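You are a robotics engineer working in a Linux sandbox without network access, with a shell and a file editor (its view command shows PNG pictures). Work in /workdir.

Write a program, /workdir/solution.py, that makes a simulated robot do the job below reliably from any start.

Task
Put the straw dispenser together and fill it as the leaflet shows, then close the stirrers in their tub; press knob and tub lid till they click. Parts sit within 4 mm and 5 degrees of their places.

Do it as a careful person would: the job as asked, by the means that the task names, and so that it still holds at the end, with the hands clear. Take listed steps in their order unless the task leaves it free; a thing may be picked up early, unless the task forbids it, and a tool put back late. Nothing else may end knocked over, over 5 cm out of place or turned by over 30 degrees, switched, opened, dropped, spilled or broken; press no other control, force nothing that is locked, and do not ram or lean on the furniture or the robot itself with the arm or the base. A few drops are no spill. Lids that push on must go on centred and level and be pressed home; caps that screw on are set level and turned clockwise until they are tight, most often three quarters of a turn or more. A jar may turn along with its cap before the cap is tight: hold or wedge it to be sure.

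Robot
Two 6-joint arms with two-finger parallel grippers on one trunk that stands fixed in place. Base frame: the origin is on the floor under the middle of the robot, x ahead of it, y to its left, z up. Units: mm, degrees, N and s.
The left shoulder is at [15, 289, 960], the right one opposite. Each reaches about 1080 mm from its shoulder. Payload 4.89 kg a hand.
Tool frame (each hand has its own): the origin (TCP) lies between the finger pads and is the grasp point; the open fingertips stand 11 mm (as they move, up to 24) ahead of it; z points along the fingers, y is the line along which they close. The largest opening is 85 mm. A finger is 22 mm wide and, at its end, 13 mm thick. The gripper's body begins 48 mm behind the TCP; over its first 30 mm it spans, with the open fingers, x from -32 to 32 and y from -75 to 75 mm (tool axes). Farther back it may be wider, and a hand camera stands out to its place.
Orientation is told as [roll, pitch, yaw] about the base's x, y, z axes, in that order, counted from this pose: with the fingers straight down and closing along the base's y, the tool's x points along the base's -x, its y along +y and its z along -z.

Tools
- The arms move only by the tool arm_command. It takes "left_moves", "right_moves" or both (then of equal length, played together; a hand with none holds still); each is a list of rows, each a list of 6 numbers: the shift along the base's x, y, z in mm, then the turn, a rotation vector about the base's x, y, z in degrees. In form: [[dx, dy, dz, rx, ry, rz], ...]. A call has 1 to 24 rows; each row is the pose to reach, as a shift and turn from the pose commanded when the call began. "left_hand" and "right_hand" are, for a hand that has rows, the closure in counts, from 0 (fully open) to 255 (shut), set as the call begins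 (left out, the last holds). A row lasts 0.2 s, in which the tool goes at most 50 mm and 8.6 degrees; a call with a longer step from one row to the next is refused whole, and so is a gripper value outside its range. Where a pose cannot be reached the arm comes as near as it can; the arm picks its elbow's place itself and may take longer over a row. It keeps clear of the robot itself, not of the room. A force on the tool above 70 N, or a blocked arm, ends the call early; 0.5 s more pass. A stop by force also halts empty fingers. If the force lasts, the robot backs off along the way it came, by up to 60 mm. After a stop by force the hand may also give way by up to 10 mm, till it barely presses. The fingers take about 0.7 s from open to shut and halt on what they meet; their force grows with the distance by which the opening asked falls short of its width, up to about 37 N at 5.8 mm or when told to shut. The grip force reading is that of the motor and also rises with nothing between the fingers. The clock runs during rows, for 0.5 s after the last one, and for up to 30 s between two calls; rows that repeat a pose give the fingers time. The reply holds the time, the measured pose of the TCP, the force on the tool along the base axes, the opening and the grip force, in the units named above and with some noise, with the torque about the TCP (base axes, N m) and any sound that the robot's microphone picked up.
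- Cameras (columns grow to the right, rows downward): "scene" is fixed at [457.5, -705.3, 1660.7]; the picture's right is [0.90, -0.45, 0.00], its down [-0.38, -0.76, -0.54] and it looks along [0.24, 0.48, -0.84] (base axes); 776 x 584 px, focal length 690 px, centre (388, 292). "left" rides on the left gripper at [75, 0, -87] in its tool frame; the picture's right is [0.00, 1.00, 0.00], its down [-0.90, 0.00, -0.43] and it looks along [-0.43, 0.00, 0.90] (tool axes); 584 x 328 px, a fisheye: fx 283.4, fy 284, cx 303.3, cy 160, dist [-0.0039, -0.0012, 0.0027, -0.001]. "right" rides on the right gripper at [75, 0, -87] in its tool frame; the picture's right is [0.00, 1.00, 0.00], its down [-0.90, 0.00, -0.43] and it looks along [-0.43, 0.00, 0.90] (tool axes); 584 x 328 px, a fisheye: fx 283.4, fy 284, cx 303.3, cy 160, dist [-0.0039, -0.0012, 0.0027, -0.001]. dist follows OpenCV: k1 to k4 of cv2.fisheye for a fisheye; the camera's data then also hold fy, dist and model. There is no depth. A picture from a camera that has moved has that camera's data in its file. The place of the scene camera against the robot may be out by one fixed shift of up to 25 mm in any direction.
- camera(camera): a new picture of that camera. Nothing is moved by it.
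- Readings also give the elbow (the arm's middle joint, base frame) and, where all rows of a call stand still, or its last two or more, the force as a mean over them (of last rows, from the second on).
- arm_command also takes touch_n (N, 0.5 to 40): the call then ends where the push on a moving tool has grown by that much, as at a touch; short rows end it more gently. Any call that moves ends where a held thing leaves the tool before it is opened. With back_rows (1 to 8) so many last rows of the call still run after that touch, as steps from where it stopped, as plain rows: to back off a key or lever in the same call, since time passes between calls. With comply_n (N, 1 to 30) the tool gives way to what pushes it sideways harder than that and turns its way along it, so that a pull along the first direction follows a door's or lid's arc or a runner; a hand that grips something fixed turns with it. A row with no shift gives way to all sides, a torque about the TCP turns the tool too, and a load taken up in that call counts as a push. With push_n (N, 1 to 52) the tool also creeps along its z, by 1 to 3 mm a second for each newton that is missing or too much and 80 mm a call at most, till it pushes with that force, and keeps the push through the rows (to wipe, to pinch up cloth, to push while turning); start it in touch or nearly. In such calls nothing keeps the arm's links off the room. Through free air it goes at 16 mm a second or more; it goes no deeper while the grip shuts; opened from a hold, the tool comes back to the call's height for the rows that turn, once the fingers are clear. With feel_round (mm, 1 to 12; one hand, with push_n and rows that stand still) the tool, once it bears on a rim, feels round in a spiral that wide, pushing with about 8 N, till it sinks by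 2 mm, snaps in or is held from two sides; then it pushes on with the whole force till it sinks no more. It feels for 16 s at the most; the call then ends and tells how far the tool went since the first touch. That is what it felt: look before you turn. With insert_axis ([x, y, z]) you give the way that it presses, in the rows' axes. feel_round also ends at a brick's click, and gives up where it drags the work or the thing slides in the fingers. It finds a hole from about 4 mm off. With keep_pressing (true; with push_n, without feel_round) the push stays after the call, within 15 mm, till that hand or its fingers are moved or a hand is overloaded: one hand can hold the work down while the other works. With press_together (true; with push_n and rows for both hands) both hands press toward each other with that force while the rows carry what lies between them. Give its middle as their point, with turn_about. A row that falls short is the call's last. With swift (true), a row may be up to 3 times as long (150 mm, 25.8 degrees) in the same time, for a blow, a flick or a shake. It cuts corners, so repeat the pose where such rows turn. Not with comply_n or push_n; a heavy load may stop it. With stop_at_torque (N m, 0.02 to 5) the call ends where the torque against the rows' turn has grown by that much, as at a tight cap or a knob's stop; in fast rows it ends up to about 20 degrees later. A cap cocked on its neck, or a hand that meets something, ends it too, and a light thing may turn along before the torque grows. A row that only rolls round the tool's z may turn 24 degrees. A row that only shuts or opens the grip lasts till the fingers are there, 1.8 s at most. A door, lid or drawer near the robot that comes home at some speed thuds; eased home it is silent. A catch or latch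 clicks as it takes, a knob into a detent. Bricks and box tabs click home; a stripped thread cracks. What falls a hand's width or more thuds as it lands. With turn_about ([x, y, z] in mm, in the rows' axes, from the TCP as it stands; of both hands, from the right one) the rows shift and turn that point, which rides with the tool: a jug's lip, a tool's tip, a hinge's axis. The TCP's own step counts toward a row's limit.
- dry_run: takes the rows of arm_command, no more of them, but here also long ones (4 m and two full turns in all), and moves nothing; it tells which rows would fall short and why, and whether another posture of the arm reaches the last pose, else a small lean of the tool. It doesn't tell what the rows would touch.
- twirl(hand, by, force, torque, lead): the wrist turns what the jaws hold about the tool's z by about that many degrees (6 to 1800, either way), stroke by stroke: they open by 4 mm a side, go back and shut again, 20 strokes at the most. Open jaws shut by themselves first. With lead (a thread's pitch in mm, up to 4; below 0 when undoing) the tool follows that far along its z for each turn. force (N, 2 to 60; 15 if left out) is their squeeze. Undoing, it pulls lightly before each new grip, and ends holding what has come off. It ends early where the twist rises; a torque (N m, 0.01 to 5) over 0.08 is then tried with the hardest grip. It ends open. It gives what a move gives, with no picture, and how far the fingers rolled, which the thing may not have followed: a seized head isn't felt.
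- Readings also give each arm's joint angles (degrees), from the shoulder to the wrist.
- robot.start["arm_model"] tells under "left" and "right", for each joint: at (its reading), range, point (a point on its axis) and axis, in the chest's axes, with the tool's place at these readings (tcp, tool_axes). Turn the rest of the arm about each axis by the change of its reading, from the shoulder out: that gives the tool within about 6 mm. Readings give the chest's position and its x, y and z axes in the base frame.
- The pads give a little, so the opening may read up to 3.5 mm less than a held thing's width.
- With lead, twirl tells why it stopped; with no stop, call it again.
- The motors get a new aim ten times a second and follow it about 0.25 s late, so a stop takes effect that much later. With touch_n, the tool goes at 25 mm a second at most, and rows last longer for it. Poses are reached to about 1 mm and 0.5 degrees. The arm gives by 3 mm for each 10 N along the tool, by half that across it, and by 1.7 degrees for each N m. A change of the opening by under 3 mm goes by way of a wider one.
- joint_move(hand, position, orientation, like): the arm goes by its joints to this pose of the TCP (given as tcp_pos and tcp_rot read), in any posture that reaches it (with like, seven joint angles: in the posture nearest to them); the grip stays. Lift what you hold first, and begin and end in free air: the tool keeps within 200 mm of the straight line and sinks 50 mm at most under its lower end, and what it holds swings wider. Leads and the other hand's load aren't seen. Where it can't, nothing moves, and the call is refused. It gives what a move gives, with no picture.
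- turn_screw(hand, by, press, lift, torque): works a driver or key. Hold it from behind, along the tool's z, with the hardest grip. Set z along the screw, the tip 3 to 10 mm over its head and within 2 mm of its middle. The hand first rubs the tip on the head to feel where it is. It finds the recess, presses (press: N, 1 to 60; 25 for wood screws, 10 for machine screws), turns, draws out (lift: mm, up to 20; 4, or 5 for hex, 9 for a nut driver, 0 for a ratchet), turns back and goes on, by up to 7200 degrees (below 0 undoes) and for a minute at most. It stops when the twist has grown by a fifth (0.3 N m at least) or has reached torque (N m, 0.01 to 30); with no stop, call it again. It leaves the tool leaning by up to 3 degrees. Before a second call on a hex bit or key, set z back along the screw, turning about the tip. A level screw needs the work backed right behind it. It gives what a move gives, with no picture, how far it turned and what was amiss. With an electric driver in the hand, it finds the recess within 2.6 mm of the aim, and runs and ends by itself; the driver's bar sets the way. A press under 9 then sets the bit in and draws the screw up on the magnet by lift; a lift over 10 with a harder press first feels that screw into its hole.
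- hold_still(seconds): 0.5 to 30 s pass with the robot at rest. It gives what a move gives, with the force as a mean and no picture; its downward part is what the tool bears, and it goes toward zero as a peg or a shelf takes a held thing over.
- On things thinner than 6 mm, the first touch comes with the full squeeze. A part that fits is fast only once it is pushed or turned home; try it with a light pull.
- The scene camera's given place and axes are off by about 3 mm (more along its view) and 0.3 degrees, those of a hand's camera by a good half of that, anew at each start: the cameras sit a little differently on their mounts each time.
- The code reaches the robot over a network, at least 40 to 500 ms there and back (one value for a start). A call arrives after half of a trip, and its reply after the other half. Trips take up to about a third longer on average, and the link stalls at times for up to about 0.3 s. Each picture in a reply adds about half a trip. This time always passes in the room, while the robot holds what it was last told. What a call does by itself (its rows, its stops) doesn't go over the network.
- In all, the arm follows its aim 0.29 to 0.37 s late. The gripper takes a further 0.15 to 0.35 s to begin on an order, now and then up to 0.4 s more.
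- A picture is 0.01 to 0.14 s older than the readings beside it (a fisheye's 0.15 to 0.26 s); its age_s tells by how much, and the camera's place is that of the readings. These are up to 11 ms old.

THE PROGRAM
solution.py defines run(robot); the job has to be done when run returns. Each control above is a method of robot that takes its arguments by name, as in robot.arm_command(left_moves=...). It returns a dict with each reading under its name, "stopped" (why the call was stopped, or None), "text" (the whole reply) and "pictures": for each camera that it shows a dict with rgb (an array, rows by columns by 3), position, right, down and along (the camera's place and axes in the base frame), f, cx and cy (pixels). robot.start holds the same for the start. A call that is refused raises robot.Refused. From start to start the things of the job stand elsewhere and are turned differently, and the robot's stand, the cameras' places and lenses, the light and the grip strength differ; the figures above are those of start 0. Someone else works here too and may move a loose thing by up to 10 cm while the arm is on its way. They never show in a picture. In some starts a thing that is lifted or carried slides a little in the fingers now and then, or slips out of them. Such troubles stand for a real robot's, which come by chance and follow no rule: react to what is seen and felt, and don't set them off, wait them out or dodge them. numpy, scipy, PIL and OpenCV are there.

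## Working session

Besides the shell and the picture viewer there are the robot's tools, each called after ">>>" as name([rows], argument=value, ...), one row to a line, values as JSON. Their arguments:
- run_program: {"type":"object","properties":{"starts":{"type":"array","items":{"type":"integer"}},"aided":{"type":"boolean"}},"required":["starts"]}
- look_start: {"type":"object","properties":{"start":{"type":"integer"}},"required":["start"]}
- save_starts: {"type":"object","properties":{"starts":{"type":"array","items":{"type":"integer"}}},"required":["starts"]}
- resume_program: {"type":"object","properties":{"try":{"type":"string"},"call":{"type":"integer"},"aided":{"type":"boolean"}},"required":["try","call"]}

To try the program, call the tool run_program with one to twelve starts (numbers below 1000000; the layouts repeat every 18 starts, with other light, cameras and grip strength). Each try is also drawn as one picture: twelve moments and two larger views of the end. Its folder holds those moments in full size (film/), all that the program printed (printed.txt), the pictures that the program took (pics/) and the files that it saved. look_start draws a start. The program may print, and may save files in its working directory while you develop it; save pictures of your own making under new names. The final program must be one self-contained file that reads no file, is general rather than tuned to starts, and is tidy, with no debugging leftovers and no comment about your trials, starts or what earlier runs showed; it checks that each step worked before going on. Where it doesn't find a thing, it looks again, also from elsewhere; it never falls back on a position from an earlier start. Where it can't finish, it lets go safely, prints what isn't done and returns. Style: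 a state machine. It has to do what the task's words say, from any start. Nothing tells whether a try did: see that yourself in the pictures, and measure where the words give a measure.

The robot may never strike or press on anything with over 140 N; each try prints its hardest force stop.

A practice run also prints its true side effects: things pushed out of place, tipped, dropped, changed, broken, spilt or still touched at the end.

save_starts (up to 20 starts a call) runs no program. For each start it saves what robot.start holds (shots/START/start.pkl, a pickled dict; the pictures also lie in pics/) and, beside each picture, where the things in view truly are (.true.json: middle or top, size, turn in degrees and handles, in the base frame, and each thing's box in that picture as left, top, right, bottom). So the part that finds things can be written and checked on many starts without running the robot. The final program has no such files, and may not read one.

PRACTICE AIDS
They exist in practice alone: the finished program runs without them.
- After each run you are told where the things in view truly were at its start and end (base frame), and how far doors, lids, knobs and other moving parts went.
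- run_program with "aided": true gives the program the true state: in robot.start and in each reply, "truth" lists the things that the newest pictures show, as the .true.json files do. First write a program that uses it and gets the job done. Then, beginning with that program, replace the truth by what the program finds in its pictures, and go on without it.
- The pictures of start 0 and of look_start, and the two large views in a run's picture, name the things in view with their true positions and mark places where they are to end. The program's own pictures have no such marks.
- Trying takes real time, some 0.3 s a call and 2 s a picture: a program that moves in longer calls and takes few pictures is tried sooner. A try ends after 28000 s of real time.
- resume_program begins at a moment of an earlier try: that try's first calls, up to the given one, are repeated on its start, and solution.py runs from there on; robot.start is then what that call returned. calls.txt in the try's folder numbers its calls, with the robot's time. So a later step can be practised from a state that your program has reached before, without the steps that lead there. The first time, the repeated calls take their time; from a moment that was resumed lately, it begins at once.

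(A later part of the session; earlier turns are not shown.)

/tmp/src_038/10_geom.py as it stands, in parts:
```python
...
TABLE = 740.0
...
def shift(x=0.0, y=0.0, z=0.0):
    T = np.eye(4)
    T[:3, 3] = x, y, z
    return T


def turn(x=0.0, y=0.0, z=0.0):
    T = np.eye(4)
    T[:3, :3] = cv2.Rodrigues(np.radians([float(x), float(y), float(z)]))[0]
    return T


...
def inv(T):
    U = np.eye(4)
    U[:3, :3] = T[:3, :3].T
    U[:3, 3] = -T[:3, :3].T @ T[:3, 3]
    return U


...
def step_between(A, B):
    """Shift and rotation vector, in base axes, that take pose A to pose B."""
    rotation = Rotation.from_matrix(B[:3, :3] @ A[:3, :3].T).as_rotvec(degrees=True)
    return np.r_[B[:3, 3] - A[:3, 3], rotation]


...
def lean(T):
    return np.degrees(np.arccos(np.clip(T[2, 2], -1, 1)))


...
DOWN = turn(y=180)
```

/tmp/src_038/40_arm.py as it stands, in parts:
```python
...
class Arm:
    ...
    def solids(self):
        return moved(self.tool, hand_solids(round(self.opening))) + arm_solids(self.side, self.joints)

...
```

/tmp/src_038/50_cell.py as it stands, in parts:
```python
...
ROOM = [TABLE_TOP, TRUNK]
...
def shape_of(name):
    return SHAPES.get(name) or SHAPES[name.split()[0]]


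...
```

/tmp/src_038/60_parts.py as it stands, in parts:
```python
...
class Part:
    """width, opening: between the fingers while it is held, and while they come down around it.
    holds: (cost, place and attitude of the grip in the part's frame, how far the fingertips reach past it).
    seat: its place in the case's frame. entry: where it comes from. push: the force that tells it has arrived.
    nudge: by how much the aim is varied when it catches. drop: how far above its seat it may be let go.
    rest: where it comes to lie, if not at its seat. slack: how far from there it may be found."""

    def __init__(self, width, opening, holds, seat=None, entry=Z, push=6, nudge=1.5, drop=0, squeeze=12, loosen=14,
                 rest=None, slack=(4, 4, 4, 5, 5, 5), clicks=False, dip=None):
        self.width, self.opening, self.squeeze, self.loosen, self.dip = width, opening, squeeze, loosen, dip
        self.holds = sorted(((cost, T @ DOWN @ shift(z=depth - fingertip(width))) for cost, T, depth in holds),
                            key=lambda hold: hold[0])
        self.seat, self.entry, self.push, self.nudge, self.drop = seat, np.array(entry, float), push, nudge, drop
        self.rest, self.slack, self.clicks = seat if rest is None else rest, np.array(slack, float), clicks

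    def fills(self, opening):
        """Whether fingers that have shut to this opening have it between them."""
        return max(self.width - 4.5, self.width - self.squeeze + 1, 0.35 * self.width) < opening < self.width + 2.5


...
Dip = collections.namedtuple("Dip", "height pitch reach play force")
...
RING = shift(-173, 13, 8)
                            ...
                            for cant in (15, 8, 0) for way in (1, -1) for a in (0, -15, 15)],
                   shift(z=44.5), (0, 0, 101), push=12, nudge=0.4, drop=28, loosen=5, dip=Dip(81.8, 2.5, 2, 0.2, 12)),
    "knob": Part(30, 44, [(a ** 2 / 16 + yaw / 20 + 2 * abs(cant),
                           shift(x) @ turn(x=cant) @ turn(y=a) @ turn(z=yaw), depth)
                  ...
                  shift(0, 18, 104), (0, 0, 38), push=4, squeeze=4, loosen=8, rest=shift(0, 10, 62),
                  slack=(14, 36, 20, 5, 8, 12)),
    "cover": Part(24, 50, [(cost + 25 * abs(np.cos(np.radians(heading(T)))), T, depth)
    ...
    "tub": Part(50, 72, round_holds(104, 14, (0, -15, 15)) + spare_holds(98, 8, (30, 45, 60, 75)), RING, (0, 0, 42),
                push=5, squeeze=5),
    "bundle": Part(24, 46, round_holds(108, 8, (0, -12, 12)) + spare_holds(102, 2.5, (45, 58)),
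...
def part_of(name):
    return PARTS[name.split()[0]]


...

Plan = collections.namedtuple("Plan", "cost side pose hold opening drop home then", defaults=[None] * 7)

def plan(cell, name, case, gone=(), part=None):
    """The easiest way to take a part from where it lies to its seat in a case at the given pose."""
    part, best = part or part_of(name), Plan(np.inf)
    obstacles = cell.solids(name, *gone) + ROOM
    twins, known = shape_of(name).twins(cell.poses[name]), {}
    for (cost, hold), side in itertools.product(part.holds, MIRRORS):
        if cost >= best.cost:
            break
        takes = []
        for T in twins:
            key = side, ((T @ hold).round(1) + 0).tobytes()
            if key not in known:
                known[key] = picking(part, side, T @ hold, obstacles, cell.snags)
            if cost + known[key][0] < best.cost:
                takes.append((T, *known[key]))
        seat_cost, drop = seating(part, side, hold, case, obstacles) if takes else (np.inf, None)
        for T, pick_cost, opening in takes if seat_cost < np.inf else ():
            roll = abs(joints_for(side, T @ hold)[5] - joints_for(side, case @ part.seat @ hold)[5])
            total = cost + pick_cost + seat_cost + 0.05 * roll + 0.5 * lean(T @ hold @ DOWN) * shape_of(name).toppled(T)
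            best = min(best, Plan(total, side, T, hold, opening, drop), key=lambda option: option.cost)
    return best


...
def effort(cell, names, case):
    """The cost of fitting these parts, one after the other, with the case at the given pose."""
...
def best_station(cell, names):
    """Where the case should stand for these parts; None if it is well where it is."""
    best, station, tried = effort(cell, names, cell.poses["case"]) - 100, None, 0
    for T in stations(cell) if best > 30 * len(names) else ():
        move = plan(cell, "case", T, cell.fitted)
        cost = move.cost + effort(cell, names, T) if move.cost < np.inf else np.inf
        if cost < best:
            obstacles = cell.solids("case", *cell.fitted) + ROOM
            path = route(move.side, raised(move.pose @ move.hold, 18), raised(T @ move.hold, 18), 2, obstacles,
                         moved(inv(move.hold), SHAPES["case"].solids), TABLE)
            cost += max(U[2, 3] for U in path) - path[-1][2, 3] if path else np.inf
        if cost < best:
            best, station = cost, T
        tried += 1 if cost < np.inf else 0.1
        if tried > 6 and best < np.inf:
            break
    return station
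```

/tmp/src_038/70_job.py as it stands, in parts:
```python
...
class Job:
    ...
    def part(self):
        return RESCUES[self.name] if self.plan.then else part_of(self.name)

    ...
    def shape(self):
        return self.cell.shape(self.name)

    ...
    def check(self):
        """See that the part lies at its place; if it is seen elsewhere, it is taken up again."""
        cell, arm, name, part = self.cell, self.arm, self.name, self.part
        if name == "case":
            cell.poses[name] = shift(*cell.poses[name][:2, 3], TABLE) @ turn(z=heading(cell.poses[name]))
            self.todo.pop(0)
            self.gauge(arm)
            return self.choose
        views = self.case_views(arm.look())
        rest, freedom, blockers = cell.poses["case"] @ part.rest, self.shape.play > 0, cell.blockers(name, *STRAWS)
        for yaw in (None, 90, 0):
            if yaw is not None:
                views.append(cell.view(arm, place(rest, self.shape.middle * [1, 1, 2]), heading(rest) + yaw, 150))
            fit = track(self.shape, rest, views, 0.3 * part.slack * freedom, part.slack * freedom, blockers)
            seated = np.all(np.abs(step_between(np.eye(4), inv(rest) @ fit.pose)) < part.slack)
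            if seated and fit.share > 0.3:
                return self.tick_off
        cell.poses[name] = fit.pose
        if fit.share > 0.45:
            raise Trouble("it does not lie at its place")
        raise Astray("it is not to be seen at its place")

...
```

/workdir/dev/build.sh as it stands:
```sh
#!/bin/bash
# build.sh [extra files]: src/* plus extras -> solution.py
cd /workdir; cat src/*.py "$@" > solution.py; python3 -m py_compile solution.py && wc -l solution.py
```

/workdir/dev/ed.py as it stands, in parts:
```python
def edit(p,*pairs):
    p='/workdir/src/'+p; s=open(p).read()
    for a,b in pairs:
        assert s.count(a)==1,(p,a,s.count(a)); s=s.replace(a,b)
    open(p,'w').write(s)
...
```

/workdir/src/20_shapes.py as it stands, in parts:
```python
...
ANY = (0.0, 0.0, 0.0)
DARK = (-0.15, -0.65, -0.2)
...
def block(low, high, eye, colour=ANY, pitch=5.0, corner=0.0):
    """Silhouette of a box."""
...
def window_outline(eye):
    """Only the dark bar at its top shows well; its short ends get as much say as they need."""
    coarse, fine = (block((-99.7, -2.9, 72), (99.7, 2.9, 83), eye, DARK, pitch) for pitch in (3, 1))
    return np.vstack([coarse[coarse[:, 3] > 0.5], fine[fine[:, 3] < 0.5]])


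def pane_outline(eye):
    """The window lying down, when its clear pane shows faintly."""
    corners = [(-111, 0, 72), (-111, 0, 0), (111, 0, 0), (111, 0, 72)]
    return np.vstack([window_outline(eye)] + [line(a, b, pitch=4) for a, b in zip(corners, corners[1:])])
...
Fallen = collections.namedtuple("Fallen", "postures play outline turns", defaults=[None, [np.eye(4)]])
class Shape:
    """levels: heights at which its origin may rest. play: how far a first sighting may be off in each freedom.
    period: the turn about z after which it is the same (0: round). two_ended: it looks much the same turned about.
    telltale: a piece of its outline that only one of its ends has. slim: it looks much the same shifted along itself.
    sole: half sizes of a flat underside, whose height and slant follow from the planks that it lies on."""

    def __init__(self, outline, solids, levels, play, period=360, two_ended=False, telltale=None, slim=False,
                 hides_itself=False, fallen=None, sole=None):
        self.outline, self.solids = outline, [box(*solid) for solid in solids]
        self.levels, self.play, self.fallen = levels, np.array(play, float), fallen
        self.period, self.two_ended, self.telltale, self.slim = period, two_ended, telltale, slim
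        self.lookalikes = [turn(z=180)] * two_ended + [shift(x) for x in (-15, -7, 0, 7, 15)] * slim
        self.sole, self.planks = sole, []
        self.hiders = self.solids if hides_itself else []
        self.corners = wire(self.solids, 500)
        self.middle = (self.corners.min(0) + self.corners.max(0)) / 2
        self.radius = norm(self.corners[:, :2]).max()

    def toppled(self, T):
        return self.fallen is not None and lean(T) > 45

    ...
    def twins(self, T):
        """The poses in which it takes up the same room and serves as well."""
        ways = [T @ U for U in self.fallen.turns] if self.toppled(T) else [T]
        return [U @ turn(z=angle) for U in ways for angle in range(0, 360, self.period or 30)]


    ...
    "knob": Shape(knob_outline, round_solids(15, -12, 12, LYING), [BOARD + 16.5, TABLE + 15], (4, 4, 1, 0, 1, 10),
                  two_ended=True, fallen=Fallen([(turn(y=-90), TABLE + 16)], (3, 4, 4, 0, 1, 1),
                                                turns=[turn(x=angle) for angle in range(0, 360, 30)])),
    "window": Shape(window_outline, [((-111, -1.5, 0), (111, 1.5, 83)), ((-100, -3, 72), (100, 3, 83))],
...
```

```bash
cd /workdir; for r in 112 113 116; do grep "find trough" runs/038_start$r/trace.txt | cut -c1-70 | head -4; echo; done
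python3 - <<'E'
exec(open('/workdir/dev/ed.py').read())
edit('20_shapes.py',
('''    """Only the dark bar at its top shows well; its short ends get as much say as they need."""
    coarse, fine = (block((-99.7, -2.9, 72), (99.7, 2.9, 83), eye, DARK, pitch) for pitch in (3, 1))
    return np.vstack([coarse[coarse[:, 3] > 0.5], fine[fine[:, 3] < 0.5]])
''','''    """Only the dark bar at its top shows well; its short ends get as much say as they need.
    From close above, the bar may be lighter than the inside of the case."""
    coarse, fine = (block((-99.7, -2.9, 72), (99.7, 2.9, 83), eye, DARK, pitch) for pitch in (3, 1))
    rows = np.vstack([coarse[coarse[:, 3] > 0.5], fine[fine[:, 3] < 0.5]])
    if 2.5 * abs(eye[1]) < eye[2] - 83 < 400:
        rows[rows[:, 2] > 82.9, 9:] = ANY
    return rows
'''),
('''    sole: half sizes of a flat underside, whose height and slant follow from the planks that it lies on."""
''','''    sole: half sizes of a flat underside, whose height and slant follow from the planks that it lies on.
    rolls: for what is round about x, the angles about it at which it may as well be taken to lie."""
'''),
('''                 hides_itself=False, fallen=None, sole=None):''','''                 hides_itself=False, fallen=None, sole=None, rolls=()):'''),
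('''        self.sole, self.planks = sole, []''','''        self.sole, self.planks, self.rolls = sole, [], rolls'''),
('''        ways = [T @ U for U in self.fallen.turns] if self.toppled(T) else [T]
        return [U @ turn(z=angle) for U in ways for angle in range(0, 360, self.period or 30)]''',
'''        turns = self.fallen.turns if self.toppled(T) else [turn(x=angle) for angle in (0, *self.rolls)]
        return [T @ U @ turn(z=angle) for U in turns for angle in range(0, 360, self.period or 30)]'''),
('''                  two_ended=True, fallen=Fallen([(turn(y=-90), TABLE + 16)], (3, 4, 4, 0, 1, 1),
                                                turns=[turn(x=angle) for angle in range(0, 360, 30)])),''',
'''                  two_ended=True, rolls=(-12, 12, -22, 22),
                  fallen=Fallen([(turn(y=-90), TABLE + 16)], (3, 4, 4, 0, 1, 1),
                                turns=[turn(x=angle) for angle in range(0, 360, 30)])),'''))
edit('60_parts.py',
('''    rest: where it comes to lie, if not at its seat. slack: how far from there it may be found."""''',
'''    rest: where it comes to lie, if not at its seat. slack: how far from there it may be found.
    shows: the share of its outline that has to be seen there."""'''),
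('''                 rest=None, slack=(4, 4, 4, 5, 5, 5), clicks=False, dip=None):''','''                 rest=None, slack=(4, 4, 4, 5, 5, 5), shows=0.45, clicks=False, dip=None):'''),
('''        self.rest, self.slack, self.clicks = seat if rest is None else rest, np.array(slack, float), clicks''',
'''        self.rest, self.slack = seat if rest is None else rest, np.array(slack, float)
        self.shows, self.clicks = shows, clicks'''),
('''                   shift(z=44.5), (0, 0, 101), push=12, nudge=0.4, drop=28, loosen=5, dip=Dip(81.8, 2.5, 2, 0.2, 12)),''',
'''                   shift(z=44.5), (0, 0, 101), push=12, nudge=0.4, drop=28, loosen=5, shows=0.3,
                   dip=Dip(81.8, 2.5, 2, 0.2, 12)),'''),
('yaw / 20 + 2 * abs(cant),','yaw / 20 + abs(cant),'),
('slack=(14, 36, 20, 5, 8, 12)),','slack=(14, 36, 20, 5, 8, 12), shows=0.3),'),
('''                push=5, squeeze=5),''','''                push=5, squeeze=5, rest=RING @ shift(z=-1.5)),'''),
('''    part, best = part or part_of(name), Plan(np.inf)
    obstacles = cell.solids(name, *gone) + ROOM
    twins, known = shape_of(name).twins(cell.poses[name]), {}
''','''    part, shape, best = part or part_of(name), shape_of(name), Plan(np.inf)
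    obstacles = cell.solids(name, *gone) + ROOM
    twins, known = shape.twins(cell.poses[name]), {}
'''),
('''            total = cost + pick_cost + seat_cost + 0.05 * roll + 0.5 * lean(T @ hold @ DOWN) * shape_of(name).toppled(T)
''','''            total = cost + pick_cost + seat_cost + 0.05 * roll + slant(shape, T, hold)
'''),
('''Plan = collections.namedtuple("Plan"''','''def slant(shape, T, hold):
    """A cost for coming at a toppled part aslant, or for reaching under a round one into its cradle."""
    if shape.toppled(T):
        return 0.5 * lean(T @ hold @ DOWN)
    return 200 * abs((T @ hold)[2, 1]) if shape.rolls else 0


Plan = collections.namedtuple("Plan"'''),
('''    """Where the case should stand for these parts; None if it is well where it is."""
    best, station, tried = effort(cell, names, cell.poses["case"]) - 100, None, 0''',
'''    """Where the case should stand for these parts; None if it is well where it is, with some reach to spare."""
    best, station, tried = effort(cell, names, shift(8) @ cell.poses["case"]) - 100, None, 0'''))
edit('70_job.py',
('''        for yaw in (None, 90, 0):
''','''        middle = shift(*self.shape.middle)
        for yaw in (None, 90, 0):
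'''),
('''            seated = np.all(np.abs(step_between(np.eye(4), inv(rest) @ fit.pose)) < part.slack)
            if seated and fit.share > 0.3:''','''            seated = np.all(np.abs(step_between(np.eye(4), inv(rest @ middle) @ fit.pose @ middle)) < part.slack)
            if seated and fit.share > part.shows:'''))
E
cat dev/mockall.sh; cat dev/layouts.py | head -40
```

```text
    find trough [825.7 -522.3 745.2|1.1 3.3 20.5]0.96 [546.4 -641.3 74
    find trough [825.4 -518.3 746.0|1.1 3.0 20.4]0.94
    find trough [883.9 -541.9 743.1|-0.1 2.0 13.9]0.96 [520.4 -635.1 7
    find trough [883.8 -540.8 744.7|-0.3 2.3 13.7]0.93

    find trough [928.0 -405.5 745.2|0.2 -2.5 169.9]0.94 [485.4 -467.6 
    find trough [927.7 -408.4 744.5|0.4 -2.8 169.8]0.84
    find trough [988.5 -452.4 739.4|-0.0 0.3 158.5]1.00 [487.5 -472.6 
    find trough [988.2 -452.4 739.6|0.1 -0.1 158.5]0.85

    find trough [872.6 -380.6 744.8|4.7 -1.7 108.5]0.97 [588.2 -535.0 
    find trough [871.9 -380.3 744.7|4.8 -1.6 108.2]0.87
    find trough [925.4 -390.5 740.4|-0.3 0.1 112.9]1.00 [808.7 -537.7 
    find trough [926.3 -389.9 739.6|-0.2 0.1 112.8]0.99

#!/bin/bash
cd /workdir; export OMP_NUM_THREADS=1 OPENBLAS_NUM_THREADS=1
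seq 0 17 | xargs -P 2 -I{} sh -c "python3 dev/mock.py {} $* 2>&1 | uniq -c | tail -6 | cut -c1-150"
import json,glob,numpy as np
def truth(s):
    out={}
    for c in('scene','left','right'):
        for t in json.load(open(f'/workdir/shots/{s}/pics/000_{c}.true.json'))['things']:
            k=t['name']
            if 'jumbo' in k: k+=str(int(t['centre'][0]))
            out[k]=t
    return out
if __name__=='__main__':
    import cv2
    ims=[]
    for s in range(18):
        T=truth(s); im=np.full((330,480,3),255,np.uint8)
        P=lambda p:(int(240-p[1]*0.35),int(330-(p[0]-350)*0.35))
        for k,t in T.items():
            sx,sy,sz=t['size']
            if t['tilt']>60: sy=sz
            a=np.radians(t['yaw']); R=np.array([[np.cos(a),-np.sin(a)],[np.sin(a),np.cos(a)]])
            pts=np.array([[-sx,-sy],[sx,-sy],[sx,sy],[-sx,sy]])/2@R.T+t['centre'][:2]
            col=(0,0,255) if 'case' in k else (160,160,0) if 'board' in k else (0,0,0)
            cv2.polylines(im,[np.array([P(p) for p in pts])],True,col,1)
            if 'case' in k: cv2.circle(im,P(R@[-129,13]+t['centre'][:2]),9,col,1)
        for y in(420,-420): cv2.circle(im,P((60,y)),int(900*.35),(200,200,200),1)
        cv2.putText(im,str(s),(5,20),0,.7,(255,0,0),2); ims.append(im)
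        print(s,[(k,t['centre'],t['size'],t['yaw'],t['tilt']) for k,t in T.items() if not any(w in k for w in('dispenser','straw','roller','tub','stirrer'))])
    ims+=[ims[0]*0]*2
    cv2.imwrite('/workdir/v/a.png',np.vstack([np.hstack(ims[i:i+4]) for i in range(0,20,4)]))
```

```bash
cd /workdir; dev/build.sh dev/trace.py; timeout 570 dev/mockall.sh
```

```text
1969 solution.py
      1 The dispenser is put together and filled, and the stirrer tub is closed.
      1 start 1 cpu 62 == finish end n316 t564 cpu62 unwatched 0
      1 The dispenser is put together and filled, and the stirrer tub is closed.
      1 start 0 cpu 84 == finish end n314 t559 cpu84 unwatched 0
      1 The dispenser is put together and filled, and the stirrer tub is closed.
      1 start 2 cpu 56 == finish end n315 t560 cpu56 unwatched 0
      1 The dispenser is put together and filled, and the stirrer tub is closed.
      1 start 3 cpu 58 == finish end n316 t567 cpu58 unwatched 0
      1 The dispenser is put together and filled, and the stirrer tub is closed.
      1 start 4 cpu 37 == finish end n300 t542 cpu38 unwatched 0
      1 The dispenser is put together and filled, and the stirrer tub is closed.
      1 start 5 cpu 39 == finish end n294 t529 cpu39 unwatched 0
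      1 The dispenser is put together and filled, and the stirrer tub is closed.
      1 start 6 cpu 41 == finish end n295 t525 cpu41 unwatched 0
      1 The dispenser is put together and filled, and the stirrer tub is closed.
      1 start 7 cpu 43 == finish end n296 t532 cpu43 unwatched 0
      1 The dispenser is put together and filled, and the stirrer tub is closed.
      1 start 8 cpu 65 == finish end n320 t573 cpu65 unwatched 0
      1 The dispenser is put together and filled, and the stirrer tub is closed.
      1 start 9 cpu 52 == finish end n295 t519 cpu49 unwatched 0
      1 The dispenser is put together and filled, and the stirrer tub is closed.
      1 start 10 cpu 61 == finish end n295 t524 cpu56 unwatched 0
      1 The dispenser is put together and filled, and the stirrer tub is closed.
      1 start 11 cpu 85 == finish end n317 t573 cpu81 unwatched 0
      1 The dispenser is put together and filled, and the stirrer tub is closed.
      1 start 12 cpu 50 == finish end n294 t518 cpu49 unwatched 0
      1 The dispenser is put together and filled, and the stirrer tub is closed.
      1 start 13 cpu 51 == finish end n295 t516 cpu51 unwatched 0
      1 The dispenser is put together and filled, and the stirrer tub is closed.
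      1 start 14 cpu 75 == finish end n316 t559 cpu74 unwatched 0
      1 The dispenser is put together and filled, and the stirrer tub is closed.
      1 start 15 cpu 51 == finish end n297 t537 cpu50 unwatched 0
      1 The dispenser is put together and filled, and the stirrer tub is closed.
      1 start 16 cpu 58 == finish end n316 t559 cpu58 unwatched 0
      1 The dispenser is put together and filled, and the stirrer tub is closed.
      1 start 17 cpu 63 == finish end n316 t561 cpu64 unwatched 0
```

>>> run_program(starts=[144,151,152,155,148,145,146,147,158,160,161,149])

```text
start 144: the program ran to its end; ended at 918 s after 372 calls; force stops 0; side effects: none; picture: runs/039_start144/film.png
truly, at the start (base frame, mm): dispenser case middle [757.0, -228.0, 802.0], turned 3.0 degrees; jumbo straw middle [775.0, -484.0, 767.0], turned -176.0 degrees; jumbo straw middle [744.0, -486.0, 767.0], turned -176.0 degrees; jumbo straw middle [713.0, -488.0, 767.0], turned -176.0 degrees; jumbo straw middle [682.0, -491.0, 767.0], turned -176.0 degrees; straw trough middle [963.0, -456.0, 754.0], turned 172.0 degrees; grooved roller middle [817.0, -480.0, 766.0], turned 4.0 degrees; dispenser window middle [778.0, 131.0, 790.0], turned -89.0 degrees; dispenser cover middle [928.0, 129.0, 771.0], turned -172.0 degrees; slim stirrer tub middle [665.0, 190.0, 807.0], turned 92.0 degrees; stirrer bundle middle [668.0, 128.0, 805.0], turned -89.0 degrees; roller knob middle [636.0, -494.0, 765.0], turned 4.0 degrees; slim tub lid middle [631.0, 13.0, 754.0], turned -67.0 degrees; straw parts board middle [766.0, -484.0, 753.0], turned -86.0 degrees; tub parts board middle [763.0, 130.0, 755.0], turned -89.0 degrees
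truly, at the end (base frame, mm): dispenser case middle [765.0, -178.0, 802.0], turned -36.0 degrees; jumbo straw middle [795.0, -212.0, 802.0], turned -126.0 degrees; jumbo straw middle [813.0, -186.0, 805.0], turned -126.0 degrees; jumbo straw middle [806.0, -191.0, 800.0], turned 54.0 degrees; jumbo straw middle [802.0, -201.0, 794.0], turned 54.0 degrees; straw trough middle [782.0, -227.0, 756.0], turned 144.0 degrees; grooved roller middle [805.0, -206.0, 784.0], turned -126.0 degrees; dispenser window middle [790.0, -216.0, 822.0], turned -36.0 degrees; dispenser cover middle [808.0, -190.0, 877.0], turned 144.0 degrees; slim stirrer tub middle [667.0, -91.0, 807.0], turned 56.0 degrees; stirrer bundle middle [668.0, -89.0, 809.0], turned -100.0 degrees; roller knob middle [907.0, -281.0, 785.0], turned 54.0 degrees; slim tub lid middle [667.0, -91.0, 865.0], turned -73.0 degrees; straw parts board middle [766.0, -484.0, 753.0], turned -86.0 degrees; fresh cartridge middle [840.0, 618.0, 825.0], turned -90.0 degrees
roller, locate: the roller has moved
The dispenser is put together and filled, and the stirrer tub is closed.

start 151: the program ran to its end; ended at 787 s after 316 calls; force stops 0; side effects: none; picture: runs/039_start151/film.png
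truly, at the start (base frame, mm): dispenser case middle [723.0, -173.0, 802.0], turned -28.0 degrees; jumbo straw middle [740.0, -489.0, 767.0], turned -177.0 degrees; jumbo straw middle [709.0, -490.0, 767.0], turned -177.0 degrees; jumbo straw middle [678.0, -492.0, 767.0], turned -177.0 degrees; jumbo straw middle [647.0, -493.0, 767.0], turned -177.0 degrees; straw trough middle [922.0, -541.0, 755.0], turned 45.0 degrees; grooved roller middle [782.0, -487.0, 766.0], turned 3.0 degrees; dispenser window middle [740.0, 155.0, 790.0], turned -90.0 degrees; dispenser cover middle [830.0, 155.0, 771.0], turned -90.0 degrees; slim stirrer tub middle [574.0, 284.0, 807.0], turned 101.0 degrees; stirrer bundle middle [630.0, 155.0, 805.0], turned -90.0 degrees; roller knob middle [600.0, -495.0, 765.0], turned 3.0 degrees; slim tub lid middle [559.0, 133.0, 753.0], turned -27.0 degrees; tub parts board middle [725.0, 155.0, 755.0], turned -90.0 degrees; straw parts board middle [731.0, -489.0, 753.0], turned -87.0 degrees
truly, at the end (base frame, mm): dispenser case middle [723.0, -173.0, 802.0], turned -28.0 degrees; jumbo straw middle [757.0, -203.0, 801.0], turned -118.0 degrees; jumbo straw middle [761.0, -195.0, 795.0], turned -118.0 degrees; jumbo straw middle [773.0, -175.0, 805.0], turned -118.0 degrees; jumbo straw middle [769.0, -182.0, 800.0], turned 62.0 degrees; straw trough middle [749.0, -221.0, 756.0], turned 152.0 degrees; grooved roller middle [766.0, -195.0, 784.0], turned 62.0 degrees; dispenser window middle [754.0, -209.0, 822.0], turned -28.0 degrees; dispenser cover middle [769.0, -180.0, 877.0], turned -28.0 degrees; slim stirrer tub middle [614.0, -101.0, 807.0], turned 74.0 degrees; stirrer bundle middle [614.0, -99.0, 809.0], turned -124.0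 degrees; roller knob middle [878.0, -253.0, 785.0], turned 62.0 degrees; slim tub lid middle [613.0, -101.0, 865.0], turned -55.0 degrees; straw parts board middle [730.0, -489.0, 753.0], turned -87.0 degrees; fresh cartridge middle [790.0, 618.0, 825.0], turned -90.0 degrees; filter hood middle [790.0, 655.0, 839.0], turned -90.0 degrees
The dispenser is put together and filled, and the stirrer tub is closed.

start 152: the program ran to its end; ended at 823 s after 343 calls; force stops 0; side effects: none; picture: runs/039_start152/film.png
truly, at the start (base frame, mm): dispenser case middle [667.0, 9.0, 802.0], turned -15.0 degrees; jumbo straw middle [691.0, -323.0, 767.0], turned 179.0 degrees; jumbo straw middle [660.0, -322.0, 767.0], turned 179.0 degrees; jumbo straw middle [629.0, -322.0, 767.0], turned 179.0 degrees; jumbo straw middle [598.0, -321.0, 767.0], turned 179.0 degrees; straw trough middle [873.0, -379.0, 754.0], turned 108.0 degrees; grooved roller middle [734.0, -324.0, 766.0], turned -1.0 degrees; dispenser window middle [682.0, 310.0, 790.0], turned -87.0 degrees; dispenser cover middle [836.0, 337.0, 770.0], turned 27.0 degrees; slim stirrer tub middle [591.0, 404.0, 807.0], turned -35.0 degrees; stirrer bundle middle [572.0, 305.0, 805.0], turned -87.0 degrees; roller knob middle [552.0, -320.0, 765.0], turned -1.0 degrees; slim tub lid middle [523.0, 216.0, 754.0], turned -52.0 degrees; straw parts board middle [683.0, -323.0, 753.0], turned -91.0 degrees; tub parts board middle [667.0, 309.0, 755.0], turned -87.0 degrees
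truly, at the end (base frame, mm): dispenser case middle [675.0, -6.0, 802.0], turned -51.0 degrees; jumbo straw middle [694.0, -45.0, 801.0], turned 34.0 degrees; jumbo straw middle [719.0, -25.0, 805.0], turned -141.0 degrees; jumbo straw middle [712.0, -30.0, 800.0], turned 39.0 degrees; jumbo straw middle [703.0, -36.0, 795.0], turned 39.0 degrees; straw trough middle [679.0, -58.0, 756.0], turned 129.0 degrees; grooved roller middle [706.0, -43.0, 784.0], turned -141.0 degrees; dispenser window middle [689.0, -50.0, 822.0], turned -51.0 degrees; dispenser cover middle [713.0, -30.0, 877.0], turned -51.0 degrees; slim stirrer tub middle [601.0, 103.0, 807.0], turned -52.0 degrees; stirrer bundle middle [604.0, 103.0, 809.0], turned -107.0 degrees; roller knob middle [786.0, -141.0, 785.0], turned 39.0 degrees; slim tub lid middle [601.0, 103.0, 865.0], turned -70.0 degrees; tub parts board middle [667.0, 309.0, 755.0], turned -87.0 degrees; straw parts board middle [683.0, -323.0, 753.0], turned -91.0 degrees; scrap tray middle [735.0, 560.0, 755.0], turned -90.0 degrees
The dispenser is put together and filled, and the stirrer tub is closed.

start 155: the program ran to its end; ended at 824 s after 349 calls; force stops 0; side effects: none; picture: runs/039_start155/film.png
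truly, at the start (base frame, mm): dispenser case middle [617.0, -96.0, 802.0], turned 34.0 degrees; jumbo straw middle [617.0, -402.0, 767.0], turned -178.0 degrees; jumbo straw middle [586.0, -403.0, 767.0], turned -178.0 degrees; jumbo straw middle [555.0, -404.0, 767.0], turned -178.0 degrees; jumbo straw middle [524.0, -405.0, 767.0], turned -178.0 degrees; straw trough middle [817.0, -437.0, 754.0], turned 30.0 degrees; grooved roller middle [660.0, -401.0, 766.0], turned 2.0 degrees; dispenser window middle [621.0, 254.0, 790.0], turned -87.0 degrees; dispenser cover middle [711.0, 259.0, 771.0], turned -87.0 degrees; slim stirrer tub middle [482.0, 361.0, 807.0], turned -122.0 degrees; stirrer bundle middle [511.0, 249.0, 805.0], turned -87.0 degrees; roller knob middle [478.0, -407.0, 765.0], turned 2.0 degrees; slim tub lid middle [516.0, 161.0, 754.0], turned -87.0 degrees; straw parts board middle [609.0, -402.0, 753.0], turned -88.0 degrees; tub parts board middle [606.0, 254.0, 755.0], turned -87.0 degrees; dispenser leaflet middle [910.0, -11.0, 873.0], turned -88.0 degrees
truly, at the end (base frame, mm): dispenser case middle [518.0, -75.0, 802.0], turned -77.0 degrees; jumbo straw middle [517.0, -118.0, 801.0], turned 13.0 degrees; straw trough middle [498.0, -124.0, 756.0], turned 103.0 degrees; grooved roller middle [530.0, -123.0, 784.0], turned -168.0 degrees; dispenser window middle [511.0, -122.0, 822.0], turned -77.0 degrees; dispenser cover middle [543.0, -113.0, 877.0], turned -77.0 degrees; slim stirrer tub middle [503.0, 55.0, 807.0], turned -169.0 degrees; stirrer bundle middle [503.0, 55.0, 809.0], turned -103.0 degrees; roller knob middle [557.0, -247.0, 785.0], turned 12.0 degrees; slim tub lid middle [503.0, 55.0, 865.0], turned -104.0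 degrees; straw parts board middle [608.0, -403.0, 753.0], turned -88.0 degrees; scrap tray middle [685.0, 510.0, 755.0], turned -90.0 degrees; tub parts board middle [606.0, 254.0, 755.0], turned -87.0 degrees
The dispenser is put together and filled, and the stirrer tub is closed.

start 148: the program ran to its end; ended at 808 s after 331 calls; force stops 0; side effects: none; picture: runs/039_start148/film.png
truly, at the start (base frame, mm): dispenser case middle [620.0, -68.0, 802.0], turned -173.0 degrees; jumbo straw middle [638.0, -456.0, 767.0], turned 179.0 degrees; jumbo straw middle [607.0, -456.0, 767.0], turned 179.0 degrees; jumbo straw middle [576.0, -455.0, 767.0], turned 179.0 degrees; jumbo straw middle [545.0, -454.0, 767.0], turned 179.0 degrees; straw trough middle [825.0, -519.0, 754.0], turned -160.0 degrees; grooved roller middle [681.0, -457.0, 766.0], turned -1.0 degrees; dispenser window middle [640.0, 205.0, 790.0], turned -90.0 degrees; dispenser cover middle [787.0, 230.0, 771.0], turned 128.0 degrees; slim stirrer tub middle [470.0, 311.0, 807.0], turned -160.0 degrees; stirrer bundle middle [530.0, 205.0, 805.0], turned -90.0 degrees; roller knob middle [499.0, -453.0, 765.0], turned -1.0 degrees; slim tub lid middle [462.0, 137.0, 753.0], turned 111.0 degrees; straw parts board middle [630.0, -456.0, 753.0], turned -91.0 degrees; tub parts board middle [625.0, 205.0, 755.0], turned -90.0 degrees; scrap tray middle [685.0, 460.0, 755.0], turned -90.0 degrees
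truly, at the end (base frame, mm): dispenser case middle [620.0, -68.0, 802.0], turned -173.0 degrees; straw trough middle [572.0, -44.0, 756.0], turned 7.0 degrees; dispenser cover middle [580.0, -89.0, 877.0], turned -172.0 degrees; slim stirrer tub middle [751.0, -66.0, 807.0], turned 177.0 degrees; stirrer bundle middle [750.0, -65.0, 809.0], turned -112.0 degrees; roller knob middle [447.0, -91.0, 785.0], turned -83.0 degrees; slim tub lid middle [751.0, -66.0, 865.0], turned 120.0 degrees; straw parts board middle [630.0, -456.0, 753.0], turned -91.0 degrees; fresh cartridge middle [690.0, 668.0, 825.0], turned -90.0 degrees; scrap tray middle [685.0, 460.0, 755.0], turned -90.0 degrees; filter hood middle [690.0, 705.0, 839.0], turned -90.0 degrees; fresh cartridge middle [690.0, 742.0, 825.0], turned -90.0 degrees; water filter middle [685.0, 684.0, 828.0], turned -90.0 degrees; tub parts board middle [625.0, 205.0, 755.0], turned -90.0 degrees
The dispenser is put together and filled, and the stirrer tub is closed.

start 145: the program ran to its end; ended at 818 s after 343 calls; force stops 0; side effects: none; picture: runs/039_start145/film.png
truly, at the start (base frame, mm): dispenser case middle [808.0, -19.0, 802.0], turned 40.0 degrees; jumbo straw middle [823.0, -350.0, 767.0], turned 178.0 degrees; jumbo straw middle [792.0, -349.0, 767.0], turned 178.0 degrees; jumbo straw middle [761.0, -348.0, 767.0], turned 178.0 degrees; jumbo straw middle [730.0, -347.0, 767.0], turned 178.0 degrees; straw trough middle [987.0, -363.0, 755.0], turned 75.0 degrees; grooved roller middle [865.0, -351.0, 766.0], turned -2.0 degrees; dispenser window middle [839.0, 319.0, 790.0], turned -83.0 degrees; dispenser cover middle [928.0, 330.0, 771.0], turned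 -83.0 degrees; slim stirrer tub middle [740.0, 412.0, 807.0], turned 20.0 degrees; stirrer bundle middle [729.0, 307.0, 805.0], turned -83.0 degrees; roller knob middle [683.0, -346.0, 765.0], turned -2.0 degrees; slim tub lid middle [702.0, 190.0, 754.0], turned -178.0 degrees; tub parts board middle [824.0, 318.0, 755.0], turned -83.0 degrees
truly, at the end (base frame, mm): dispenser case middle [758.0, -19.0, 802.0], turned -91.0 degrees; jumbo straw middle [747.0, -61.0, 801.0], turned 179.0 degrees; jumbo straw middle [755.0, -63.0, 794.0], turned 179.0 degrees; jumbo straw middle [771.0, -62.0, 800.0], turned -1.0 degrees; straw trough middle [728.0, -61.0, 756.0], turned 89.0 degrees; grooved roller middle [758.0, -67.0, 784.0], turned -1.0 degrees; dispenser window middle [741.0, -62.0, 822.0], turned -91.0 degrees; dispenser cover middle [773.0, -62.0, 877.0], turned -91.0 degrees; slim stirrer tub middle [775.0, 112.0, 807.0], turned -11.0 degrees; stirrer bundle middle [773.0, 109.0, 809.0], turned -88.0 degrees; roller knob middle [756.0, -194.0, 785.0], turned -1.0 degrees; slim tub lid middle [775.0, 112.0, 865.0], turned -178.0 degrees
The dispenser is put together and filled, and the stirrer tub is closed.

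start 146: the program ran to its end; ended at 886 s after 344 calls; force stops 0; side effects: none; picture: runs/039_start146/film.png
truly, at the start (base frame, mm): dispenser case middle [808.0, -69.0, 802.0], turned 150.0 degrees; jumbo straw middle [842.0, -390.0, 767.0], turned 180.0 degrees; jumbo straw middle [811.0, -390.0, 767.0], turned 180.0 degrees; jumbo straw middle [780.0, -390.0, 767.0], turned 180.0 degrees; jumbo straw middle [749.0, -390.0, 767.0], turned 180.0 degrees; straw trough middle [1033.0, -375.0, 754.0], turned -171.0 degrees; grooved roller middle [884.0, -391.0, 766.0], turned 0.0 degrees; dispenser window middle [844.0, 262.0, 790.0], turned -87.0 degrees; dispenser cover middle [934.0, 266.0, 771.0], turned -87.0 degrees; slim stirrer tub middle [787.0, 242.0, 807.0], turned 0.0 degrees; stirrer bundle middle [734.0, 257.0, 805.0], turned -87.0 degrees; roller knob middle [702.0, -390.0, 765.0], turned 0.0 degrees; slim tub lid middle [661.0, 219.0, 752.0], turned -164.0 degrees; straw parts board middle [833.0, -390.0, 753.0], turned -90.0 degrees
truly, at the end (base frame, mm): dispenser case middle [710.0, -64.0, 802.0], turned -91.0 degrees; jumbo straw middle [700.0, -105.0, 802.0], turned 178.0 degrees; jumbo straw middle [713.0, -105.0, 795.0], turned -1.0 degrees; jumbo straw middle [724.0, -103.0, 800.0], turned -1.0 degrees; straw trough middle [680.0, -107.0, 756.0], turned -91.0 degrees; grooved roller middle [711.0, -113.0, 784.0], turned 179.0 degrees; dispenser window middle [694.0, -105.0, 822.0], turned -91.0 degrees; dispenser cover middle [727.0, -107.0, 877.0], turned -91.0 degrees; slim stirrer tub middle [725.0, 66.0, 807.0], turned 1.0 degrees; stirrer bundle middle [727.0, 66.0, 809.0], turned -115.0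 degrees; roller knob middle [709.0, -239.0, 785.0], turned -1.0 degrees; slim tub lid middle [725.0, 66.0, 865.0], turned 166.0 degrees
The dispenser is put together and filled, and the stirrer tub is closed.

start 147: the program ran to its end; ended at 863 s after 311 calls; force stops 0; side effects: none; picture: runs/039_start147/film.png
truly, at the start (base frame, mm): dispenser case middle [770.0, -112.0, 802.0], turned 158.0 degrees; jumbo straw middle [784.0, -395.0, 767.0], turned -180.0 degrees; jumbo straw middle [753.0, -395.0, 767.0], turned -180.0 degrees; jumbo straw middle [722.0, -395.0, 767.0], turned -180.0 degrees; jumbo straw middle [691.0, -395.0, 767.0], turned -180.0 degrees; straw trough middle [897.0, -395.0, 756.0], turned -90.0 degrees; grooved roller middle [826.0, -395.0, 766.0], turned 0.0 degrees; dispenser window middle [796.0, 242.0, 790.0], turned -88.0 degrees; dispenser cover middle [982.0, 257.0, 769.0], turned -21.0 degrees; slim stirrer tub middle [713.0, 328.0, 807.0], turned -54.0 degrees; stirrer bundle middle [686.0, 239.0, 805.0], turned -88.0 degrees; roller knob middle [644.0, -395.0, 765.0], turned 0.0 degrees; slim tub lid middle [629.0, 309.0, 754.0], turned -163.0 degrees; straw parts board middle [775.0, -395.0, 753.0], turned -90.0 degrees; tub parts board middle [781.0, 242.0, 755.0], turned -88.0 degrees
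truly, at the end (base frame, mm): dispenser case middle [778.0, -76.0, 802.0], turned -50.0 degrees; jumbo straw middle [783.0, -395.0, 767.0], turned -180.0 degrees; jumbo straw middle [752.0, -395.0, 767.0], turned -180.0 degrees; jumbo straw middle [721.0, -395.0, 767.0], turned -180.0 degrees; jumbo straw middle [690.0, -395.0, 767.0], turned -180.0 degrees; straw trough middle [783.0, -128.0, 756.0], turned 130.0 degrees; grooved roller middle [810.0, -113.0, 784.0], turned -140.0 degrees; dispenser window middle [796.0, 242.0, 790.0], turned -88.0 degrees; dispenser cover middle [982.0, 257.0, 769.0], turned -21.0 degrees; slim stirrer tub middle [713.0, 328.0, 807.0], turned -54.0 degrees; stirrer bundle middle [686.0, 239.0, 805.0], turned -88.0 degrees; roller knob middle [644.0, -395.0, 765.0], turned 0.0 degrees; slim tub lid middle [629.0, 309.0, 754.0], turned -163.0 degrees; straw parts board middle [775.0, -395.0, 753.0], turned -90.0 degrees
roller, check: it does not lie at its place
roller, choose: no hand can take it to its seat
roller, locate: the roller is not where it was
roller, locate: the roller is not where it was
roller, survey: the roller is not to be seen
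roller, survey: the roller is not to be seen
roller, survey: the roller is not to be seen
roller, survey: the roller is not to be seen
Not done: roller, knob, window, straw 1, straw 2, straw 3, straw 4, cover, tub, bundle, lid

start 158: the program ran to its end; ended at 829 s after 339 calls; force stops 0; side effects: none; picture: runs/039_start158/film.png
truly, at the start (base frame, mm): dispenser case middle [717.0, 7.0, 802.0], turned 156.0 degrees; jumbo straw middle [725.0, -323.0, 767.0], turned -179.0 degrees; jumbo straw middle [694.0, -324.0, 767.0], turned -179.0 degrees; jumbo straw middle [663.0, -324.0, 767.0], turned -179.0 degrees; jumbo straw middle [632.0, -325.0, 767.0], turned -179.0 degrees; straw trough middle [839.0, -260.0, 756.0], turned -94.0 degrees; grooved roller middle [767.0, -322.0, 766.0], turned 1.0 degrees; dispenser window middle [740.0, 305.0, 790.0], turned -90.0 degrees; dispenser cover middle [893.0, 377.0, 771.0], turned 180.0 degrees; slim stirrer tub middle [666.0, 406.0, 807.0], turned -117.0 degrees; stirrer bundle middle [630.0, 305.0, 805.0], turned -90.0 degrees; roller knob middle [585.0, -326.0, 765.0], turned 1.0 degrees; slim tub lid middle [559.0, 250.0, 753.0], turned 46.0 degrees; tub parts board middle [725.0, 305.0, 755.0], turned -90.0 degrees; scrap tray middle [785.0, 560.0, 755.0], turned -90.0 degrees; straw parts board middle [716.0, -323.0, 753.0], turned -89.0 degrees
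truly, at the end (base frame, mm): dispenser case middle [691.0, -9.0, 802.0], turned -129.0 degrees; jumbo straw middle [656.0, -37.0, 802.0], turned 141.0 degrees; straw trough middle [642.0, -22.0, 756.0], turned 51.0 degrees; dispenser cover middle [675.0, -52.0, 877.0], turned -129.0 degrees; slim stirrer tub middle [783.0, 84.0, 807.0], turned -158.0 degrees; stirrer bundle middle [783.0, 82.0, 809.0], turned -101.0 degrees; roller knob middle [580.0, -146.0, 785.0], turned -39.0 degrees; slim tub lid middle [783.0, 83.0, 865.0], turned 35.0 degrees; straw parts board middle [716.0, -323.0, 753.0], turned -89.0 degrees; tub parts board middle [725.0, 305.0, 755.0], turned -90.0 degrees; scrap tray middle [785.0, 560.0, 755.0], turned -90.0 degrees
The dispenser is put together and filled, and the stirrer tub is closed.

start 160: the program ran to its end; ended at 891 s after 342 calls; force stops 0; side effects: none; picture: runs/039_start160/film.png
truly, at the start (base frame, mm): dispenser case middle [768.0, -48.0, 802.0], turned -178.0 degrees; jumbo straw middle [784.0, -345.0, 767.0], turned -180.0 degrees; jumbo straw middle [753.0, -345.0, 767.0], turned -180.0 degrees; jumbo straw middle [722.0, -345.0, 767.0], turned -180.0 degrees; jumbo straw middle [691.0, -345.0, 767.0], turned -180.0 degrees; straw trough middle [967.0, -301.0, 755.0], turned -15.0 degrees; grooved roller middle [826.0, -345.0, 766.0], turned 0.0 degrees; dispenser window middle [774.0, 287.0, 790.0], turned -90.0 degrees; dispenser cover middle [935.0, 335.0, 770.0], turned 48.0 degrees; slim stirrer tub middle [658.0, 414.0, 807.0], turned -80.0 degrees; stirrer bundle middle [664.0, 286.0, 805.0], turned -90.0 degrees; roller knob middle [644.0, -345.0, 765.0], turned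 0.0 degrees; slim tub lid middle [707.0, 198.0, 754.0], turned 130.0 degrees; tub parts board middle [759.0, 287.0, 755.0], turned -90.0 degrees; scrap tray middle [835.0, 560.0, 755.0], turned -90.0 degrees
truly, at the end (base frame, mm): dispenser case middle [648.0, -29.0, 802.0], turned -90.0 degrees; straw trough middle [618.0, -71.0, 756.0], turned -90.0 degrees; grooved roller middle [649.0, -78.0, 784.0], turned 180.0 degrees; dispenser window middle [631.0, -73.0, 822.0], turned -90.0 degrees; dispenser cover middle [664.0, -71.0, 877.0], turned 90.0 degrees; slim stirrer tub middle [661.0, 101.0, 807.0], turned -111.0 degrees; stirrer bundle middle [660.0, 100.0, 809.0], turned -115.0 degrees; roller knob middle [649.0, -204.0, 785.0], turned 0.0 degrees; slim tub lid middle [661.0, 101.0, 865.0], turned 100.0 degrees
The dispenser is put together and filled, and the stirrer tub is closed.

start 161: the program ran to its end; ended at 806 s after 340 calls; force stops 0; side effects: none; picture: runs/039_start161/film.png
truly, at the start (base frame, mm): dispenser case middle [775.0, -48.0, 802.0], turned 178.0 degrees; jumbo straw middle [787.0, -378.0, 767.0], turned 176.0 degrees; jumbo straw middle [756.0, -375.0, 767.0], turned 176.0 degrees; jumbo straw middle [725.0, -373.0, 767.0], turned 176.0 degrees; jumbo straw middle [694.0, -371.0, 767.0], turned 176.0 degrees; straw trough middle [967.0, -391.0, 755.0], turned 24.0 degrees; grooved roller middle [830.0, -381.0, 766.0], turned -4.0 degrees; dispenser window middle [790.0, 255.0, 790.0], turned -90.0 degrees; dispenser cover middle [946.0, 288.0, 769.0], turned 86.0 degrees; slim stirrer tub middle [708.0, 369.0, 807.0], turned -14.0 degrees; stirrer bundle middle [680.0, 255.0, 805.0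], turned -90.0 degrees; roller knob middle [648.0, -367.0, 765.0], turned -4.0 degrees; slim tub lid middle [628.0, 166.0, 754.0], turned 1.0 degrees; tub parts board middle [775.0, 255.0, 755.0], turned -90.0 degrees; straw parts board middle [779.0, -377.0, 753.0], turned -94.0 degrees
truly, at the end (base frame, mm): dispenser case middle [746.0, -56.0, 802.0], turned -95.0 degrees; jumbo straw middle [732.0, -98.0, 802.0], turned 177.0 degrees; jumbo straw middle [745.0, -99.0, 795.0], turned -5.0 degrees; jumbo straw middle [756.0, -99.0, 800.0], turned -5.0 degrees; straw trough middle [713.0, -96.0, 756.0], turned 85.0 degrees; grooved roller middle [742.0, -105.0, 784.0], turned 175.0 degrees; dispenser window middle [726.0, -96.0, 822.0], turned -95.0 degrees; dispenser cover middle [757.0, -100.0, 877.0], turned 85.0 degrees; slim stirrer tub middle [769.0, 73.0, 807.0], turned -49.0 degrees; stirrer bundle middle [771.0, 74.0, 809.0], turned -90.0 degrees; roller knob middle [732.0, -231.0, 785.0], turned -5.0 degrees; slim tub lid middle [769.0, 73.0, 865.0], turned -4.0 degrees; straw parts board middle [778.0, -377.0, 753.0], turned -94.0 degrees
The dispenser is put together and filled, and the stirrer tub is closed.

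start 149: the program ran to its end; ended at 795 s after 324 calls; force stops 0; side effects: none; picture: runs/039_start149/film.png
truly, at the start (base frame, mm): dispenser case middle [715.0, -124.0, 802.0], turned -164.0 degrees; jumbo straw middle [717.0, -437.0, 767.0], turned 177.0 degrees; jumbo straw middle [686.0, -435.0, 767.0], turned 177.0 degrees; jumbo straw middle [655.0, -433.0, 767.0], turned 177.0 degrees; jumbo straw middle [624.0, -432.0, 767.0], turned 177.0 degrees; straw trough middle [927.0, -408.0, 754.0], turned 170.0 degrees; grooved roller middle [759.0, -439.0, 766.0], turned -3.0 degrees; dispenser window middle [741.0, 200.0, 790.0], turned -89.0 degrees; dispenser cover middle [905.0, 236.0, 768.0], turned -90.0 degrees; slim stirrer tub middle [605.0, 322.0, 807.0], turned -53.0 degrees; stirrer bundle middle [631.0, 198.0, 805.0], turned -89.0 degrees; roller knob middle [577.0, -429.0, 765.0], turned -3.0 degrees; slim tub lid middle [557.0, 56.0, 750.0], turned -57.0 degrees; tub parts board middle [726.0, 200.0, 755.0], turned -89.0 degrees; straw parts board middle [708.0, -436.0, 753.0], turned -93.0 degrees
truly, at the end (base frame, mm): dispenser case middle [715.0, -124.0, 802.0], turned -164.0 degrees; jumbo straw middle [672.0, -126.0, 801.0], turned -68.0 degrees; jumbo straw middle [675.0, -139.0, 795.0], turned -74.0 degrees; jumbo straw middle [682.0, -157.0, 805.0], turned 106.0 degrees; jumbo straw middle [677.0, -149.0, 800.0], turned -74.0 degrees; straw trough middle [666.0, -107.0, 756.0], turned -164.0 degrees; grooved roller middle [669.0, -138.0, 784.0], turned 106.0 degrees; dispenser window middle [668.0, -120.0, 822.0], turned -164.0 degrees; dispenser cover middle [678.0, -150.0, 877.0], turned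 -164.0 degrees; slim stirrer tub middle [844.0, -99.0, 807.0], turned -67.0 degrees; stirrer bundle middle [843.0, -101.0, 809.0], turned -99.0 degrees; roller knob middle [547.0, -174.0, 785.0], turned -74.0 degrees; slim tub lid middle [844.0, -99.0, 865.0], turned -71.0 degrees; straw parts board middle [708.0, -436.0, 753.0], turned -93.0 degrees; fresh cartridge middle [790.0, 668.0, 825.0], turned -90.0 degrees; scrap tray middle [785.0, 460.0, 755.0], turned -90.0 degrees
The dispenser is put together and filled, and the stirrer tub is closed.
```

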